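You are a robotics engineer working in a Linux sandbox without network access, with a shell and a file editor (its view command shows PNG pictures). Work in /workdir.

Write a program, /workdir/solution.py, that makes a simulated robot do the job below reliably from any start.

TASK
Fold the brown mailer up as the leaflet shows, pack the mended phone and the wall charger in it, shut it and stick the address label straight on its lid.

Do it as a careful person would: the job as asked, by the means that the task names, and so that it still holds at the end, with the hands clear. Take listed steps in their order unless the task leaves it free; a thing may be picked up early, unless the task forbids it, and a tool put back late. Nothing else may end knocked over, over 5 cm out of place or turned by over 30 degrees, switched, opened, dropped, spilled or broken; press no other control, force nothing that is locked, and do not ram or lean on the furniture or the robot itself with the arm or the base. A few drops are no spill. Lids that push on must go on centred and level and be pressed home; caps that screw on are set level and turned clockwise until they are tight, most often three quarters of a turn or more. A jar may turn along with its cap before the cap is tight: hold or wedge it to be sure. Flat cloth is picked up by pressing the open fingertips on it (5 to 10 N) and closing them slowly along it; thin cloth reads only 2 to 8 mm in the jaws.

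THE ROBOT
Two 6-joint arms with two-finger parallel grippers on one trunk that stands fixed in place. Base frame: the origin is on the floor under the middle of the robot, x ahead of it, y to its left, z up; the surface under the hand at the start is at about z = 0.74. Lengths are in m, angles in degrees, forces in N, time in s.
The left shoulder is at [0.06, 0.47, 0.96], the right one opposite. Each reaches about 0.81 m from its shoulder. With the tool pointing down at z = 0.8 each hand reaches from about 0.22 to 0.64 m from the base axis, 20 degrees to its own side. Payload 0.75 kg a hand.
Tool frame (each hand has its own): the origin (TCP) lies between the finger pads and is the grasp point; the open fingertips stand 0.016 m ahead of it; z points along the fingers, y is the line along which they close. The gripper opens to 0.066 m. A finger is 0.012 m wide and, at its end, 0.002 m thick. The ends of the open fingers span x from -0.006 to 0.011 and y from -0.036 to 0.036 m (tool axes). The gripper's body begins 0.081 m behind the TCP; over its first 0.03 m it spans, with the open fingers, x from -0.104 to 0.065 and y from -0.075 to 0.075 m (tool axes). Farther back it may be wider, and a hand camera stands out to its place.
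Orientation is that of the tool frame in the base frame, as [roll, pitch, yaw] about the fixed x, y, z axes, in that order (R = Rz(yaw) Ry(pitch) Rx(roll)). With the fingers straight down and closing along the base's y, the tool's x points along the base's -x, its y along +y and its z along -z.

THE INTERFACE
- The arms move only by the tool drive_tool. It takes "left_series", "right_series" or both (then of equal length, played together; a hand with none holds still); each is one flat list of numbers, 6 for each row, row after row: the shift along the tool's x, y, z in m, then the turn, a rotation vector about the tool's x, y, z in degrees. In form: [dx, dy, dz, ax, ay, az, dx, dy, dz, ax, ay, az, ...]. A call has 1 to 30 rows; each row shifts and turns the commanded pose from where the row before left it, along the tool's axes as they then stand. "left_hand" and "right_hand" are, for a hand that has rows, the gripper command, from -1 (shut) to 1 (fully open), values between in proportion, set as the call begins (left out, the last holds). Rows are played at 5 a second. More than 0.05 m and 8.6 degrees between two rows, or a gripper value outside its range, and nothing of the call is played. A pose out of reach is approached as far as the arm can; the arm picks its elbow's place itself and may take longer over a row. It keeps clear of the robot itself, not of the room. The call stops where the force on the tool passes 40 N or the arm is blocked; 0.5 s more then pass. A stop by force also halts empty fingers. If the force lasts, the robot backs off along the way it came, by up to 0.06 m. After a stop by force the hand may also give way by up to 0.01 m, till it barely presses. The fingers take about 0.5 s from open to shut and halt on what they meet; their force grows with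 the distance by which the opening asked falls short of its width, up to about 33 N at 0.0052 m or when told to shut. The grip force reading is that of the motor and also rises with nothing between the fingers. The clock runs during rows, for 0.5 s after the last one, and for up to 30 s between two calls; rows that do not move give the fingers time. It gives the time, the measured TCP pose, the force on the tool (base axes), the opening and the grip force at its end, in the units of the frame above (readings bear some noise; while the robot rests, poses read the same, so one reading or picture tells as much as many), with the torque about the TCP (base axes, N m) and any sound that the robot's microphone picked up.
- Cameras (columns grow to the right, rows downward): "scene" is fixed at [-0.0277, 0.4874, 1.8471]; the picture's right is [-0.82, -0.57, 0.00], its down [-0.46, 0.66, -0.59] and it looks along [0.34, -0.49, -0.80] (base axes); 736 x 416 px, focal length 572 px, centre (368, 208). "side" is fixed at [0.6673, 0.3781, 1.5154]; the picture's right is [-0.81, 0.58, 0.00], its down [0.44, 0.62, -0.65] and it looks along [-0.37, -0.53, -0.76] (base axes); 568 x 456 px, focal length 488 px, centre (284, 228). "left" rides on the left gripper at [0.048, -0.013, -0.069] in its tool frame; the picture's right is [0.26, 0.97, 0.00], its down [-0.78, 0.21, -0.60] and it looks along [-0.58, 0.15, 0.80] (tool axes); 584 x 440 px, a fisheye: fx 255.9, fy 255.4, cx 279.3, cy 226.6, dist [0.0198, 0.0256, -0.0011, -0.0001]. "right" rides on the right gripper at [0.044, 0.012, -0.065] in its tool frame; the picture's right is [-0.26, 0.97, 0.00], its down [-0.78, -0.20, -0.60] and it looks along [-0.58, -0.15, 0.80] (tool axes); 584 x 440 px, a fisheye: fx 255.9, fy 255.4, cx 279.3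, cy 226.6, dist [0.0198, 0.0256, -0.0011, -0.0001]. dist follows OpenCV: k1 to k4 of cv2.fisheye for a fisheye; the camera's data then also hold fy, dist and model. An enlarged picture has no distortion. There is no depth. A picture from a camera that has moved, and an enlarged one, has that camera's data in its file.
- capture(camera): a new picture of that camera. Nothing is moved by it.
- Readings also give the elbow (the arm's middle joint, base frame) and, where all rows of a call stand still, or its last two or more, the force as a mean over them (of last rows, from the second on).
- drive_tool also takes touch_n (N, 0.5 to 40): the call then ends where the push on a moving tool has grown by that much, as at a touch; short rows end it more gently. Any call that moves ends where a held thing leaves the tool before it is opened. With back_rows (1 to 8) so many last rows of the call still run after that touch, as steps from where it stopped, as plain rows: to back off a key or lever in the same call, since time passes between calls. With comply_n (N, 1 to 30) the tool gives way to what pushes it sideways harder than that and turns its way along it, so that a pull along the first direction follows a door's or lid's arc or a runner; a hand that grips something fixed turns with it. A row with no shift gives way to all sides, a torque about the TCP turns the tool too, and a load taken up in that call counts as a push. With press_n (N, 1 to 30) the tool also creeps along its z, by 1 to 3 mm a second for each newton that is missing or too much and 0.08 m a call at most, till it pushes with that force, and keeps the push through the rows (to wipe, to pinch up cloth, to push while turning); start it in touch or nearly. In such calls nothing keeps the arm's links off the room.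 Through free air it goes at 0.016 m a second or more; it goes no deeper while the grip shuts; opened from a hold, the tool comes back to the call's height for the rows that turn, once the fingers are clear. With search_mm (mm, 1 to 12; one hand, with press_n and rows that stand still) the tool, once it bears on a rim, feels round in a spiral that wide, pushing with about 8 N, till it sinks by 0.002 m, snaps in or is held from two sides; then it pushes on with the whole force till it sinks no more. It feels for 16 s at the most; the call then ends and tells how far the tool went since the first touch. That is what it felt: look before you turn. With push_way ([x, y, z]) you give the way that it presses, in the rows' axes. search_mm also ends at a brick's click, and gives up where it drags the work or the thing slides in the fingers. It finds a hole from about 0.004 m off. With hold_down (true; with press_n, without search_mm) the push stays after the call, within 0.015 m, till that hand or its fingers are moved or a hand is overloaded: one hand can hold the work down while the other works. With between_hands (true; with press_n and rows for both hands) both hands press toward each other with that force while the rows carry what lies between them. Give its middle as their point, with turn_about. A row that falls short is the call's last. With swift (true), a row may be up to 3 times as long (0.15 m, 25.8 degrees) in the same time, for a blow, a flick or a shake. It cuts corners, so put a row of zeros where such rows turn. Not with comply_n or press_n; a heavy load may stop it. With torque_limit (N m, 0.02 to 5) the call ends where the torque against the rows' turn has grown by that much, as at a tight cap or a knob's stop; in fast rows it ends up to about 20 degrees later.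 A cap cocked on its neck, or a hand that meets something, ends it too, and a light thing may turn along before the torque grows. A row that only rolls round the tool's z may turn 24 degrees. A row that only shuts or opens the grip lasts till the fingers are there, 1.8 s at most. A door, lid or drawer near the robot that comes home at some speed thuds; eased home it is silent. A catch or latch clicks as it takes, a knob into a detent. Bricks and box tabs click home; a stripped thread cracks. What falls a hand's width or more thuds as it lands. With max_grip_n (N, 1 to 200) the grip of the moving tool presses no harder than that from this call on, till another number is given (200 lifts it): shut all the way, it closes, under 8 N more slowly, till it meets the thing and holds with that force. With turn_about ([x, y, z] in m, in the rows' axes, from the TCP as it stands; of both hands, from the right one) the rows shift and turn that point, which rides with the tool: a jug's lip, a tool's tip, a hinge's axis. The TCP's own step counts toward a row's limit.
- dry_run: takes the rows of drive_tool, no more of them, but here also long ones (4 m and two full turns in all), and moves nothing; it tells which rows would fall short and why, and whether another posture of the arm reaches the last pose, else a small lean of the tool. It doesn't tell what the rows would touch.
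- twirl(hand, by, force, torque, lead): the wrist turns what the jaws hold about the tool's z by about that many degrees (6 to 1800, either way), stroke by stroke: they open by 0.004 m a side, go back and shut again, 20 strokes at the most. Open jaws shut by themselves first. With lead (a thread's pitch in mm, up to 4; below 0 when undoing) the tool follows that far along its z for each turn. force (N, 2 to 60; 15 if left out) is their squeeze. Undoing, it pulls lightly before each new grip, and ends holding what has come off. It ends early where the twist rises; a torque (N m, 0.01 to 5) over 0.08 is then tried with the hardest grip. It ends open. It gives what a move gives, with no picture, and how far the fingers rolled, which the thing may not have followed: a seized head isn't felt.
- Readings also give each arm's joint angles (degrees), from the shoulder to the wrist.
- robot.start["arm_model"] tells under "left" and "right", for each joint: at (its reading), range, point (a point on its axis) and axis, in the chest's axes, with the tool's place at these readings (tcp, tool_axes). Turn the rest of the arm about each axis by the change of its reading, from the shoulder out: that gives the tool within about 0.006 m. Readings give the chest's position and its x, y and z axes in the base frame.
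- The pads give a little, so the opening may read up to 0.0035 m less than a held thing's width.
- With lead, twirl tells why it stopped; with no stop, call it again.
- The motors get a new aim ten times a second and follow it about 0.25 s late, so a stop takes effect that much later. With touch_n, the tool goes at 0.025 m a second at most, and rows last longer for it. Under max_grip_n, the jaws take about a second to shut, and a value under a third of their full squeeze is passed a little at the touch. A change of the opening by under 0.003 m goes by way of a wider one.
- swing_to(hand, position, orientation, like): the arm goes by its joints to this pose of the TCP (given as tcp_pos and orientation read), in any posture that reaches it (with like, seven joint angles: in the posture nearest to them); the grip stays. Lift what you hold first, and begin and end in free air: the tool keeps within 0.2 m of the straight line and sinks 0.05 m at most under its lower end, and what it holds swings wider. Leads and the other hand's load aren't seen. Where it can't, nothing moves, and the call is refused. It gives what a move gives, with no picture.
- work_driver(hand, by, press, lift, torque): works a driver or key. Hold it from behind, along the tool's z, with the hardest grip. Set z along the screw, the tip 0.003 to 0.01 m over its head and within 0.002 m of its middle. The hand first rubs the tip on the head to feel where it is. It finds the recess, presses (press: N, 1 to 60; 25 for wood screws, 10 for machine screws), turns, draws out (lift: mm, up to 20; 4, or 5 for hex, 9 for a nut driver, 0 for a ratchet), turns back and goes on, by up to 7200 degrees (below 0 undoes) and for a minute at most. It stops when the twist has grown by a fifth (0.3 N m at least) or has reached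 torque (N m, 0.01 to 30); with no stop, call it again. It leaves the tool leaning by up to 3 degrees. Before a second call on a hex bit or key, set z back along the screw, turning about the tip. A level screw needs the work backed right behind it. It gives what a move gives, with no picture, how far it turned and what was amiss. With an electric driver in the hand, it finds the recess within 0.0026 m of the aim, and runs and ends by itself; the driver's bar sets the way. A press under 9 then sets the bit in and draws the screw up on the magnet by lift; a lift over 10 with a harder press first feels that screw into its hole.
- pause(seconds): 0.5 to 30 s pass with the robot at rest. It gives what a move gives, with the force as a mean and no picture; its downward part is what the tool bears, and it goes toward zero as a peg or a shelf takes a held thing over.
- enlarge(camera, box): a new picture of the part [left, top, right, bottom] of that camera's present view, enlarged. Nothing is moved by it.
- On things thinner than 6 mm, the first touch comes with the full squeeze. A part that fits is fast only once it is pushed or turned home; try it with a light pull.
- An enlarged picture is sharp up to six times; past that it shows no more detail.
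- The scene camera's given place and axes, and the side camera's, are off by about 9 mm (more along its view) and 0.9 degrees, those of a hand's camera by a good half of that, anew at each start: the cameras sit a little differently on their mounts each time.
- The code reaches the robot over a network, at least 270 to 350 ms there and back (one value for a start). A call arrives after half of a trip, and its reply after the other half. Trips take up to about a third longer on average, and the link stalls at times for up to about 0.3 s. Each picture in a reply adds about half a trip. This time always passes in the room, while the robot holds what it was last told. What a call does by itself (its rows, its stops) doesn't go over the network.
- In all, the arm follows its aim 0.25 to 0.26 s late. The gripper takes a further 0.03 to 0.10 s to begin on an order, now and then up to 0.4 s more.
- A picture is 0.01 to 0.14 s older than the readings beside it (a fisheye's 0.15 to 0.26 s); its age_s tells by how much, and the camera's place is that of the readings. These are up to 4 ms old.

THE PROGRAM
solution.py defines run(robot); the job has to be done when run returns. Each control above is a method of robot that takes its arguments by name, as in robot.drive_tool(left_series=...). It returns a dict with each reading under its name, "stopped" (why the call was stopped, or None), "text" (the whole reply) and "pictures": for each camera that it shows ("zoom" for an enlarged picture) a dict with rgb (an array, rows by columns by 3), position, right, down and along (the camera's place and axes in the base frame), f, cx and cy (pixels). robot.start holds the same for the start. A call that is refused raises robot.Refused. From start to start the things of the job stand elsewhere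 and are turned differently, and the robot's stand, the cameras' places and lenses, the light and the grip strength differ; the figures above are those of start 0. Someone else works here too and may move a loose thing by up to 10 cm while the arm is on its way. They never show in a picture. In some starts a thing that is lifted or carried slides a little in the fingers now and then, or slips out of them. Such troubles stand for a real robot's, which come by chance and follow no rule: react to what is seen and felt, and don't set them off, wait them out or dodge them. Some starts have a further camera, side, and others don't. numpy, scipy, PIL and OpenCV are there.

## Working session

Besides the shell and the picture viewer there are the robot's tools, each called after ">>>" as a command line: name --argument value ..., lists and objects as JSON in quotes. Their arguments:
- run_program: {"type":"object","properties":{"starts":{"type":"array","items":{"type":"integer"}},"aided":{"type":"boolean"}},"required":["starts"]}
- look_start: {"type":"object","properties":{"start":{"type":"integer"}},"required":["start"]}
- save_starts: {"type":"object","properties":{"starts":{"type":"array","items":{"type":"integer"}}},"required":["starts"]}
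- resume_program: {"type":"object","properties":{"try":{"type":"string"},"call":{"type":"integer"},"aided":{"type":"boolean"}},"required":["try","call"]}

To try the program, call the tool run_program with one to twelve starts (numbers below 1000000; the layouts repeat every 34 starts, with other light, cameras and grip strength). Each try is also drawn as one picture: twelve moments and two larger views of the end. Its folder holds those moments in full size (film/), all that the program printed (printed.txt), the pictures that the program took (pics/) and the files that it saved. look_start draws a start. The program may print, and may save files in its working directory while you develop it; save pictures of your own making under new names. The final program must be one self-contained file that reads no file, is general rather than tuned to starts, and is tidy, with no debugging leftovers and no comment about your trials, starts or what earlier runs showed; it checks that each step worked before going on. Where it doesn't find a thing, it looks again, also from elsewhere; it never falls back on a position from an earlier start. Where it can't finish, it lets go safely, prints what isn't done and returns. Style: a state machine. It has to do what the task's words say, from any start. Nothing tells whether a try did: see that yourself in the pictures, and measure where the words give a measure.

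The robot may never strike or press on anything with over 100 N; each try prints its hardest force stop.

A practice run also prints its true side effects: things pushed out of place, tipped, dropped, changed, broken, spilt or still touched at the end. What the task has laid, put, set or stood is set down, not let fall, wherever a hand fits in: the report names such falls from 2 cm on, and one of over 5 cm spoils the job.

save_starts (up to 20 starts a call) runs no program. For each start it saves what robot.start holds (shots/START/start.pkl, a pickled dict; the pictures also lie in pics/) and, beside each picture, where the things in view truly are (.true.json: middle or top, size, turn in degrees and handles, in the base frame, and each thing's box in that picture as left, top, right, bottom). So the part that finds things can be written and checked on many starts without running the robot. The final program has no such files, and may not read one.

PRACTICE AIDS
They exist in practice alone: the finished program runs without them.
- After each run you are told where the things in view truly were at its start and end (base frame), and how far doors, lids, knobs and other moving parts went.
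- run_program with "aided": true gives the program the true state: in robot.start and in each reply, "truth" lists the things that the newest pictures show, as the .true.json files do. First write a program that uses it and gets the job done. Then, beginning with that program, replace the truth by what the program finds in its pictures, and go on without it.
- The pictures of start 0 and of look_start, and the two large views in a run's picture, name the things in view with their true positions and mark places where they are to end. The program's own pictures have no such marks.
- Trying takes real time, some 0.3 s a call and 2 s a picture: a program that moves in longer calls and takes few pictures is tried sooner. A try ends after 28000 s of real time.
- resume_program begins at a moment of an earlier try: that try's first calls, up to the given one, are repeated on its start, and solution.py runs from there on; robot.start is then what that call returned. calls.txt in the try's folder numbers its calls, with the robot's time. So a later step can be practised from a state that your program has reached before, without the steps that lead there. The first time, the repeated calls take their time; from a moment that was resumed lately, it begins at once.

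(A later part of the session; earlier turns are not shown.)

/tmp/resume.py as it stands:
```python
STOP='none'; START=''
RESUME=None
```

```bash
cd /workdir; wc -l src/*.py; cat mk.sh
```

```text
   130 src/base.py
   106 src/bench.py
   127 src/card.py
    68 src/dev5.py
   167 src/eyes.py
   518 src/job.py
   274 src/motion.py
   315 src/plan.py
   175 src/poses.py
    53 src/room.py
    23 src/run5.py
    44 src/shape.py
   109 src/sight.py
    22 src/truth5.py
  2131 total
# sh mk.sh truth|eyes STOP [RUN CALL [START]]
cd /workdir
python3 - "$2" "$3" "$4" "$5" <<'P' > /tmp/resume.py
import sys,glob,pickle
print('STOP=%r; START=%r'%(sys.argv[1],sys.argv[4]))
if sys.argv[2]:
    n=int(sys.argv[3]); snaps,keep=pickle.load(open(glob.glob('runs/'+sys.argv[2]+'*')[0]+'/snaps.pkl','rb')); print('RESUME=',(n,snaps[n],keep))
else: print('RESUME=None')
P
cd src; cat base.py motion.py shape.py card.py room.py eyes.py $(ls track.py things.py 2>/dev/null) poses.py bench.py sight.py plan.py job.py ${EXP:+../$EXP} /tmp/resume.py dev5.py ${1}5.py run5.py > ../solution.py; cd ..; python3 -m py_compile solution.py
```

```bash
cd /workdir; cat src/job.py
```

```text
# ---------------------------------------------------------------- the job

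ROLLING = ((82, 82, 12, 45, 1), (73, 72, 5, 45, 2), (69, 62, 0, 45, 4), (69, 59, 0, 45, 4.5), (48, 60, 0, 49, 1.5),
           (47, 50, 0, 48, 1), (52, 38, 0, 42, 1), (58, 26, 0, 34, 1), (59, 11, 0, 32, 0))   # u, z, lean, opening, force
ROLLED = ('outer', 'top', 'inner', 'front ear', 'back ear')
TILTING = ((-35, 16, 0), (-20, 16, 3), (-5, 16, 15), (8, 17, 28), (16, 20, 36), (24, 23, 36))
TUCKING = ((28, 68, 26, 38), (35, 82, 33, 36), (42, 96, 40, 35), (49, 108, 46, 34), (57, 116, 50, 34), (66, 114, 51, 32),
           (74, 108, 49, 24), (80, 102, 47, 15))


class Job(Planner):
    """The states. Each looks, does what is left of its step, checks it and names the next state."""

    def __init__(self, robot):
        super().__init__(robot)
        self.packed = []

    def survey(self):
        """Find the blank, look at it from all round to learn the true places of hands and cameras, and map the table."""
        for side, arm in self.arm.items():
            self.swing(side, arm.q)
        score, box = find_blank([self.capture(name) for name in self.cameras])
        self.box = box if score > 0.35 else on_table(0.3, 0, -90)
        pictures = self.tour()
        self.keep('tour', pictures)  #dev
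        score, self.box = find_blank(pictures)
        if score < 0.3 or self.calibrate(pictures) < 5:
            raise Trouble('the flat mailer is not found')
        pictures = [p for p in pictures if p.name in SIDES or p.name in self.trusted]
        things = self.find_all(pictures)
        self.room = Room(*relief(pictures, self.box, things), things)
        return 'clear_table'

    def clear_table(self):
        """Set aside goods that lie close to the blank or where the open lid will be."""
        self.clear_away(np.vstack([card_points(self.box, self.folds), grid(np.arange(0.3, 0.58, 0.012), np.arange(-0.12, 0.2, 0.012), [TABLE])]))
        return 'crease_front'

    def expect(self, least, *creases):
        """Look at these creases; they have to be folded at least so far."""
        self.look(*creases)
        for crease in creases:
            if self.folds[crease] < least:
                raise Trouble(f'the {crease} stands at {self.folds[crease]:.0f} degrees')

    def crease_front(self):
        """Give the front wall a first bend, so that a finger can push it up."""
        self.look('front')
        if self.folds['front'] > 16:
            return 'stand_front'
        floor = lambda s: (s, on_card(s, 62, -5, (32, 0)), 0)
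        side = self.make_room({s: [floor(OTHER[s])] + [(s, across_ear(s, a, rock=rock), OPEN) for a, rock in ((-2, 0), (56, 0), (26, 22), (0, 22))]
                               for s in BOTH})
        self.park(side)
        self.press(10, floor(OTHER[side]))
        for lean in (-2, -1, -3, -2):
            self.lever(side, lean)
            self.look('front')
            if self.folds['front'] > 16:
                break
        self.lift_off(OTHER[side])
        self.park(OTHER[side], side)
        self.expect(16, 'front')
        return 'stand_front'

    def lever(self, side, lean):
        """Grip a front ear by its edges, with one fingertip in the slit beside it, and turn it about the front crease."""
        arm, at = self.arm[side], lambda *args, **more: across_ear(side, *args, **more)
        self.travel(side, self.box @ at(lean, 18 + 59 * sind(self.folds['front'])), 0.062)
        self.work(side, [at(lean, 10)], step=0.006)
        self.settle(side)
        self.look(near=side)
        self.work(side, [at(lean, 4)])
        self.settle(side)
        self.work(side, [at(lean)], step=0.003)
        try:
            self.bear_down(14, side)
            self.st('landed', side)  #dev
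            for squeeze in (20, 26):
                self.close(side, 0.042, squeeze, wait=6)
            self.st('squeezed', side)  #dev
            for angles, force in (((4, 10), 15), ((16, 22, 28), 15), ((34, 40, 46), 15), ((51, 56), 11), ((48, 40, 32, 26), 3)):
                if 0.0495 < arm.gap < 0.0545:
                    self.work(side, [at(a, 1, 53.5, arm.gap * 1000) for a in angles], (0, 0, -force), sliding=True)
                    self.st('turned', side)  #dev
                    lean = angles[-1]
            self.folds['front'] = 22 * (lean == 26)
        finally:
            self.rock_out(side)

    def rock_out(self, side):
        """Open the fingers and rock the one that is wedged in the slit out of it."""
        arm = self.arm[side]
        T = inv(self.box) @ arm.T
        lean = np.degrees(np.arcsin(-T[1, 2]))
        v = -T[1, 3] * 1000 - arm.gap * 500 * cosd(lean)
        self.work(side, [across_ear(side, lean, 1.5, v, 58)], (0, 0, 0), 0.058, wait=1, sliding=True)
        self.work(side, [across_ear(side, lean, z, v, 58, rock) for z, rock in ((2, 8), (4, 22), (6, 0), (7, 15))], (0, 0, 3), sliding=True)
        self.st('rocked', side)  #dev
        self.work(side, [across_ear(side, lean, 25, v - 10, 58)], (0, 0, 0), step=0.008, sliding=True)

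    def crease_back(self):
        """With the back wall held flat, tip the floor up by the front wall."""
        wall = lambda s: (s, on_card(s, 45, 95, (28, 8)), 0)
        needs = lambda s: [wall(OTHER[s])] + [(s, tipping(holding(s, 90), a), 0.036) for a in (0, 40, 76)]
        side = self.make_room({s: needs(s) for s in BOTH})
        other = OTHER[side]
        self.hold(side)
        self.make_room({side: needs(side)})
        grasp = self.grasp(side)[1]
        self.press(12, wall(other))
        self.work(side, [tipping(grasp, a) for a in range(4, 77, 8)], (0, 0, 0), step=0.016)
        self.st('tipped')  #dev
        self.work(side, [tipping(grasp, a) for a in (65, 52, 40)], step=0.016)
        self.relax(other)
        self.go({other: self.box @ hand(other, [120, 60, 110], (28, 0)), side: self.box @ tipping(grasp, 20)}, step=0.02)
        self.work(side, [tipping(grasp, a) for a in (10, 0)], step=0.016)
        self.folds['back'] = 30
        self.park(other)
        self.expect(21, 'back')
        self.let_go()
        return 'stand_front'

    def stand_front(self):
        """Push the front wall over, with the floor held down, so far that it stays upright."""
        start = self.folds['front']
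        if start < 14:
            return 'crease_front'
        if start > 72:
            return 'stand_back' if self.folds['back'] > 20 else 'crease_back'
        floor = lambda s: (s, on_card(s, 54, 30, (28, 0)), 0)
        side = self.make_room({s: [floor(OTHER[s]), (s, before_front(s, start, 12), 0), (s, on_front(s, 155), 0)] for s in BOTH})
        other = OTHER[side]
        self.let_go()
        self.park(side)
        self.press(16, floor(other))
        self.reach(side, raised(before_front(side, start, 12), 45), 0)
        self.work(side, [before_front(side, start, 12)], step=0.015)
        self.settle(side, within=0.002)
        for a in (a for a in (start + 1, 40, 60, 90, 120, 140, 150, 155) if a > start):
            push = self.box[:3, :3] @ (np.array([0, min(2.5 / sind(a) + 1.5, 8), 0]) if a < 70 else 2.5 * np.array([0, sind(a), cosd(a)]))
            poses = [before_front(side, x) if x < 65 else on_front(side, x) for x in np.linspace(start, a, 4)[1:]]
            self.go({side: [self.box @ T for T in poses]}, step=0.012, force={side: push, other: -16 * UP - push * [0.4, 0.4, 0]})
            if a<95: self.st('push',side)  #dev
            start = a
        self.st('front')  #dev
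        self.go({side: [self.box @ on_front(side, a) for a in np.linspace(155, 70, 8)]}, force={side: np.zeros(3), other: -16 * UP})
        self.work(side, [raised(on_front(side, 70), 40)])
        self.folds['front'] = 80
        self.lift_off(other)
        self.park(other, side)
        self.expect(72, 'front')
        return 'stand_front'

    def stand_back(self):
        """Push the lid over from behind, so far that the back wall stays upright."""
        start = min(self.folds['back'], 80) - 9
        wall = lambda s: (s, on_card(s, 160, 0, (25, 0), 180), 0.06)
        side = self.make_room({s: [wall(OTHER[s]), (s, backed(behind_back(s, start), 45), 0)]
                               + [(s, behind_back(s, a), 0) for a in (start, 60, 80, 95, 110, 125, 155)] for s in BOTH})
        self.let_go()
        self.press(15, wall(OTHER[side]))
        self.travel(side, self.box @ backed(behind_back(side, start), 45), 0)
        self.work(side, [behind_back(side, start)], step=0.015)
        for a, force in ((90, 0.5), (120, 1), (146, 3), (155, 10)):
            self.work(side, [behind_back(side, x) for x in np.linspace(start, a, 7)], force * np.array([0, -sind(a), cosd(a)]),
                      step=0.025, wait=1)
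            start = a
        self.st('back')  #dev
        self.work(side, [behind_back(side, 146)], (0, 0, 0))
        self.work(side, [behind_back(side, a) for a in np.linspace(140, 80, 10)] + [backed(behind_back(side, 80), 80)])
        self.folds['back'] = 81
        self.lift_off(OTHER[side])
        self.park(OTHER[side], side)
        self.expect(70, 'back')
        return 'fold_ears'

    def steady(self, side, needs, *grip):
        """Have the other hand hold the mailer down where this one has room for its needs."""
        self.hold(OTHER[side], *grip)
        self.make_room({side: needs})
        self.bear_down(8, OTHER[side])
        self.follow()

    def fold_ears(self):
        """Push each ear in past square, so that it springs back to square."""
        for side in SIDES:
            for wall, v in WALLS.items():
                ear = f'{side} {wall} ear'
                if self.folds[ear] > 72:
                    continue
                start = self.folds[ear]
                near = on_ear(side, wall, start, 14)
                self.steady(side, [(side, T, 0) for T in (backed(near, 40), near)]
                            + [(side, on_ear(side, wall, a), 0) for a in (0, 30, 60, 90, 130, 165)])
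                self.travel(side, self.box @ backed(near, 40), 0)
                self.work(side, [near], step=0.015)
                self.settle(side, within=0.002)
                self.sweep(side, lambda a: on_ear(side, wall, a), lambda a: (-sind(a), -v * cosd(a), 0),
                           [start - 10] + [a for a in (20, 50, 90, 130, 165) if a > start], 1.4, 4)
                self.work(side, [on_ear(side, wall, a) for a in (135, 110, 95, 85)] + [backed(on_ear(side, wall, 85), 60)], (0, 0, 0), step=0.012)
                self.folds[ear] = 82
                self.expect(72, ear)
            self.right_back(side)
        return 'fold_sides'

    def right_back(self, side):
        """Ease the back wall upright again, if it has been drawn back."""
        if self.folds['back'] < 79 and self.holder == OTHER[side]:
            near = on_back(side, self.folds['back'], 12)
            self.steady(side, [(side, T, 0) for T in (backed(near, 70), near, on_back(side, 96))])
            self.travel(side, self.box @ backed(near, 70), 0)
            self.work(side, [near], step=0.02)
            self.work(side, [on_back(side, 96)], (0, -1, 0), step=0.005)
            self.work(side, [on_back(side, 80, 6)], (0, 0, 0), step=0.004)
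            self.work(side, [backed(on_back(side, 80, 10), 70)])
            self.folds['back'] = 81
            self.look('back')

    def fold_sides(self):
        """Raise each outer wall and roll its inner wall over the ears till the tab clicks into its slot."""
        for side in BOTH:
            chain = [f'{side} {part}' for part in ('outer', 'top', 'inner')]
            if self.folds[chain[0]] > 80:
                continue
            outer, top, inner = (self.folds[crease] for crease in chain)
            rolling = [(side, astride_side(side, *ROLLING[k][:4]), 0.049) for k in (0, -1)] + [(side, on_rim(side, 60), 0)]
            if top + inner > 45:
                self.steady(side, rolling + [(side, on_roof(side, outer, top, inner, 15), 0.048), (side, on_rim(side, 80, 84, outer), 0)])
                self.crease_rim(side, outer)
                top = 50
                self.travel(side, self.box @ on_roof(side, outer, top, inner, 15), 0.048)
                self.settle(side, within=0.002, tries=2)
                self.work(side, [on_roof(side, a, top, inner, -3) for a in np.linspace(outer, 86, 5)], (-0.5, 0, -0.5), step=0.008, sliding=True)
                self.st('roof', side)  #dev
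                self.roll_side(side, ROLLING[4:])
            else:
                first = [under_side(side, 235), under_side(side, 182)] if outer < 22 else [on_side(side, outer, 25)]
                self.steady(side, rolling + [(side, T, 0) for T in first + [on_side(side, 50), on_side(side, 92)]])
                self.travel(side, self.box @ first[0], 0)
                self.raise_side(side)
                self.roll_side(side, ROLLING)
            self.folds.update({f'{side} {part}': 90 for part in ROLLED}, back=86)
            self.park(side)
            self.expect(80, chain[0])
        return 'fold_wings'

    def crease_rim(self, side, outer):
        """Draw a side that has sprung open upright by its corner, and press its rim flat."""
        self.travel(side, self.box @ on_rim(side, 80, 84, outer), 0)
        self.settle(side)
        for a in np.linspace(outer, 90, 4):
            self.work(side, [on_rim(side, 65, 84, a)], (-2.5 * cosd(a) - sind(a), 0, -2.5 * sind(a) + cosd(a)), step=0.005)
        self.st('drawn', side)  #dev
        self.work(side, [on_rim(side, 60, 81)], (0, 0, -9), step=0.003, wait=1)
        self.st('flat', side)  #dev
        self.work(side, [on_rim(side, z, 84, a) for z, a in ((64, 85), (68, 68), (85, 55))], (0, 0, 0), step=0.008)

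    def raise_side(self, side):
        """Tilt the mailer so that a finger gets under the flat side, and sweep that up."""
        other = OTHER[side]
        home, start = self.arm[other].goal, self.folds[f'{side} outer']
        reach, most = (0.212, 12) if self.folds[f'{other} outer'] < 45 else (0.09, 15)
        edge = self.box @ pose([-SIGN[side] * reach, 0, 0])
        tilted = lambda a: edge @ pose(R=rot([0, -SIGN[side] * np.radians(a), 0])) @ inv(edge) @ home
        if start < 22:
            self.go({other: [tilted(a) for a in (4, 8, most)]}, force={other: np.zeros(3)})
            self.work(side, [under_side(side, 182)], step=0.012)
            self.go({side: [self.box @ on_side(side, a) for a in (22, 30, 38)], other: [tilted(a) for a in (8, 4, 0)]}, step=0.012)
            self.bear_down(8, other)
            self.follow()
            start = 38
        self.st('lowered')  #dev
        for a in (max(start, 65), 92):
            self.work(side, [on_side(side, x) for x in np.linspace(start, a, 4)], (-0.7 * sind(a), 0, 0.7 * cosd(a)), step=0.015)
            self.follow()
            start = a
        self.st('up')  #dev
        self.folds[f'{side} outer'] = 88
        self.look(near=side)
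        self.work(side, [astride_side(side, 88, 100, 15, 0)])
        self.settle(side, within=0.002, tries=2)

    def roll_side(self, side, stages):
        """One finger keeps the outer wall up while the other turns the inner wall down and closes it against the ears."""
        at = lambda *args: astride_side(side, *args)
        gently = {'max_grip_n': 25, 'sliding': True}
        for u, z, lean, gap, force in stages:
            self.work(side, [at(u, z, lean, gap)], (0, 0, -force), gap / 1000, step=0.008, **gently)
            if z in (62,59,50,11): self.st('roll',side)  #dev
        self.work(side, [at(90 - gap, z, 0, gap) for gap, z in ((26, 11), (20, 13), (14, 15), (9, 17))], (0, 0, 1), 0,
                  step=0.004, wait=3, **gently)
        self.st('closed', side)  #dev
        self.work(side, [at(81, 12, 0, 9)], (0, 0, -7), step=0.003, sliding=True)
        self.st('down', side)  #dev
        self.close(side, 0.0085, wait=3)
        self.st('eased', side)  #dev
        self.relax(side)
        self.close(side, 0.03)
        self.st('open', side)  #dev
        self.work(side, [at(69, 95, 0, 30)])
        self.folds.update({f'{side} {part}': a for part, a in zip(ROLLED, (90, 78, 102, 90, 90))})
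        self.expect(80, f'{side} outer')
        self.work(side, [on_rim(side, 70)], gap=0, turn=8)
        self.settle(side)
        self.work(side, [on_rim(side, 61)], step=0.003)
        self.bear_down(9, side)
        self.st('rim', side)  #dev
        self.lift_off(side)

    def fold_wings(self):
        """Push each wing of the lid in past square."""
        for side, grip in (('left', (45, 25)), ('right', (20, 12))):
            wing = f'{side} wing'
            if self.folds[wing] > 84:
                continue
            start = self.folds[wing]
            near = on_wing(side, start, 34)
            self.steady(side, [(side, T, 0) for T in (backed(near, 50), near, on_wing(side, 70), on_wing(side, 172))], *grip)
            self.travel(side, self.box @ backed(near, 50), 0)
            self.work(side, [near], step=0.015)
            self.settle(side, within=0.002)
            self.sweep(side, lambda a: on_wing(side, a), lambda a: (-sind(a), -cosd(a), 0),
                       [start] + [a for a in (20, 45, 70, 100, 130, 160, 172) if a > start], 1.6, 3.5)
            self.work(side, [on_wing(side, a) for a in (150, 130, 110, 95, 85)] + [backed(on_wing(side, 85), 60)], (0, 0, 0), step=0.012)
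            self.folds[wing] = 94
            self.expect(84, wing)
        return 'fold_tuck'

    def fold_tuck(self):
        """Crease the tuck flap and lean the lid back, out of the way of the packing."""
        side = 'right'
        at = lambda lid, tuck: pinching_tuck(side, self.folds['back'], lid, tuck)
        self.look('lid', 'tuck')
        start = np.array([self.folds['lid'], self.folds['tuck']])
        self.steady(side, [(side, T, OPEN) for T in (backed(at(*start), 40), at(-46, 62), at(-92, 125))], 20, 12)
        self.travel(side, self.box @ backed(at(*start), 40), OPEN)
        self.work(side, [at(*start)], step=0.015)
        self.settle(side, within=0.002)
        if self.close(side, 0, wait=4) < 0.0008:
            raise Trouble('the tuck flap is not between the fingers')
        there_and_back = [*np.linspace(start, (-92, 125), 9)[1:], (-72, 98), (-52, 72)]
        self.work(side, [at(*folds) for folds in there_and_back], step=0.015, sliding=True)
        self.close(side, 0.04)
        self.go({side: backed(self.arm[side].goal, 50)})
        self.folds.update(lid=-48, tuck=66)
        self.park(side)
        self.look('lid', 'tuck')
        if self.folds['lid'] > -35 or self.folds['tuck'] < 50:
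            raise Trouble('the lid does not stay back')
        return 'pack'

    def pack(self):
        """Lay the phone on the floor of the box and the charger on the phone."""
        for name, floor in zip(GOODS, (CARD, CARD + SIZES['phone'][2])):
            if name in self.packed:
                continue
            self.look()
            self.find(name)
            grips = self.grips(name) or self.grips(name, mailer=False)
            if not grips:
                self.let_go()
                self.fetch(name)
            (lean, frame), spot = next(iter(grips.items())), pose([0, 0.003, floor])
            ways = {k: [('right', spot @ turn @ gripping(lean, z), 0.056) for z in (6, 90)] for k, turn in enumerate(HALF_TURNS)}
            turn = self.make_room(ways, off=[frame @ gripping(lean, z) for z in (5, 50)])
            self.let_go()
            if lean not in self.grips(name):
                self.fetch(name)
            self.pick(name, lean)
            self.go({'right': raised(self.arm['right'].goal, 30)}, step=0.015)
            self.look()
            self.put(name, self.box @ spot @ HALF_TURNS[turn] @ gripping(lean, 6), 85 - floor * 1000)
            self.check_packed(name, self.box @ spot)
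            self.packed.append(name)
        self.park('right')
        return 'shut'

    def shut(self):
        """Swing the lid over and steer the tuck flap in behind the front wall, while the other hand steadies the box."""
        side, other = 'right', 'left'
        self.look('lid', 'tuck')
        lid, stages = self.folds['lid'], TUCKING
        if lid < 85:
            first = behind_lid(side, lid, 16, 0, 22) if lid < 20 else astride_lid(side, lid, self.folds['tuck'], 30, 38)[0]
            poses = [backed(first, 60), first, behind_lid(side, *TILTING[-1]), astride_lid(side, *TUCKING[3])[0], on_lid(side, 91, -9)]
            self.make_room({side: [(other, steadying(other, 60), 0.06)] + [(side, T, OPEN) for T in poses]})
            self.let_go()
            self.press(8, (other, steadying(other, 61.5), 0.06))
            self.travel(side, self.box @ poses[0], OPEN)
            self.work(side, [first], step=0.015)
            self.settle(side, within=0.003)
            if lid < 20:
                self.work(side, [behind_lid(side, *p) for p in [(lid, 16, 0), *TILTING] if p[0] >= lid], (0, -0.7, 0), step=0.015)
            else:
                stages = [(max(lid, p[0]), *p[1:]) for p in TUCKING[1:]]
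            for stage in stages:
                T, gap = astride_lid(side, *stage)
                force = np.interp(stage[0], [28, 66], [0.7, 2.8])
                self.work(side, [T], (0, -0.1 * force, -force), gap, step=0.01, max_grip_n=12, sliding=True, wait=1)
            self.st('astride', side)  #dev
            self.work(side, [on_lid(side, 82)], gap=OPEN, sliding=True)
            self.work(side, [on_lid(side, 91)], (0, 0, -7), step=0.004, sliding=True, wait=1)
            self.work(side, [on_lid(side, 91, -9)], turn=4)
            self.work(side, [on_lid(side, 91, -9, 54)], gap=0.048, max_grip_n=5, wait=5, sliding=True)
            self.close(side, OPEN)
            self.lift_off(*SIDES)
            self.folds.update(lid=91, tuck=88, back=89, front=89)
            self.park(*BOTH)
            self.expect(85, 'lid')
        return 'stick_label'

    def stick_label(self):
        """Peel the label off its feeder, lay it on the lid from its far end on and press that end down."""
        self.look()
        frame = raised(self.find('label'), 75)
        taking = lambda grip: [('left', pinching_label(*grip, back, up), 0.024) for back, up in ((0, 0), (26, 0), (20, 60))]
        margins = {grip: self.hand_margin([frame], taking(grip), but=['label'])[0] for grip in LABEL_GRIPS}
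        watching = on_label(85, 40, 55)
        pressing = [('right', T, 0.034) for T in (watching, on_label(), dabbing(-30), dabbing(30))]
        grip = self.make_room({grip: pressing + [('left', laying(grip, *p), 0.008) for p in ((43, 30), (25,), (8,), (8, 0, 22))]
                               for grip, margin in margins.items() if margin >= min(0.004, max(margins.values()))})
        self.take_label(frame, grip)
        self.travel('right', self.box @ watching, 0)
        self.travel('left', self.box @ laying(grip, 43, 30))
        self.look()
        self.work('left', [laying(grip, 43, 10)], step=0.01)
        self.settle('left')
        fix = self.label_in_hand(grip)
        at = lambda *args: laying(grip, *args) @ fix
        self.work('left', [at(43, 8)], step=0.005, turn=3)
        self.settle('left')
        self.st('over')  #dev
        self.work('left', [at(a) for a in (43, 35, 27, 20, 14)] + [at(8, 0, -1)], step=0.005, sliding=True)
        self.borrowed = None
        self.work('right', [on_label(z=19), on_label(z=5)])
        self.work('right', [on_label(z=-1)], step=0.003)
        self.bear_down(5, 'right')
        self.close('left', 0.008)
        self.work('left', [at(8, 0, 20)], step=0.004, sliding=True)
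        self.work('left', [at(8, 50, 30)], sliding=True)
        self.park('left')
        self.lift_off('right')
        return 'press_label'

    def take_label(self, frame, grip):
        at = lambda back, up=0: frame @ pinching_label(*grip, back, up)
        self.travel('left', at(32, 35), 0.024)
        self.settle('left', within=0.002)
        before, frame = frame, raised(self.find('label', near='left'), 75)
        if np.divide(apart(before, frame), (0.015, 10)).max() > 1:
            raise Trouble('the label has been moved')
        self.go({'left': at(24)})
        self.settle('left')
        self.go({'left': at(0)}, step=0.008)
        self.settle('left')
        self.close('left', 0, wait=4)
        self.st('pinched', 'left')  #dev
        self.borrowed = 'left', at(0)
        self.arm['left'].load = label_in_fingers(grip), np.array([0.052, 0.074, 0.002])
        self.go({'left': [at(2, 8), at(6, 25)]}, step=0.005)
        self.go({'left': at(20, 70)}, step=0.01)

    def press_label(self):
        """Press the label on all over, from its far end to its near end."""
        self.look()
        self.travel('right', self.box @ dabbing(30, 20), 0.034)
        for v, gap in ((30, 0.034), (10, 0.034), (-10, 0.034), (-30, 0.034), (-30, 0), (-5, 0)):
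            self.work('right', [dabbing(v, 10)], (0, 0, 0), gap)
            self.work('right', [dabbing(v, 3), dabbing(v, -1)], step=0.004)
            self.bear_down(5, 'right')
            self.work('right', [dabbing(v, 10)], (0, 0, 0), step=0.006)
        self.park(*BOTH)
        self.expect(85, 'lid')
        self.check_label()
        return 'done'

    def recover(self):
        """Set down what is held, get both hands clear of the work and see how it stands."""
        self.holder = None
        self.relax(*SIDES)
        if self.borrowed:
            (side, T), self.borrowed = self.borrowed, None
            if self.arm[side].gap > 0.008 or side == 'left':
                self.travel(side, raised(T, 35))
                self.go({side: T}, step=0.008, sliding=True)
        for side, arm in self.arm.items():
            if arm.squeeze > 3 and arm.gap > 0.0008:
                self.close(side, min(OPEN, arm.gap + 0.02))
            if arm.T[2, 3] < TABLE + 0.14:
                self.back_off(side)
        if self.room:
            self.look(*CREASES)
        self.park(*SIDES)
        if self.room:
            self.look(*CREASES)


def run(robot):
    job, state, failures = Job(robot), 'survey', Counter()
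    while state != 'done':
        try:
            state = getattr(job, state)()
        except Again:
            failures[state] += 1
        except (Trouble, robot.Refused) as trouble:
            print(f'{state}: {trouble}')
            failures[state] += 0.4 if isinstance(trouble, Slipped) else 1
            try:
                job.recover()
            except (Trouble, robot.Refused) as more:
                print(f'getting clear: {more}')
        if failures[state] > 6 - 3.5 * (STOP != "done"):  #dev
            return  #dev
        if failures[state] > 6:
            print(f'The job is not done: it stops at the step {state}.')
            return
```

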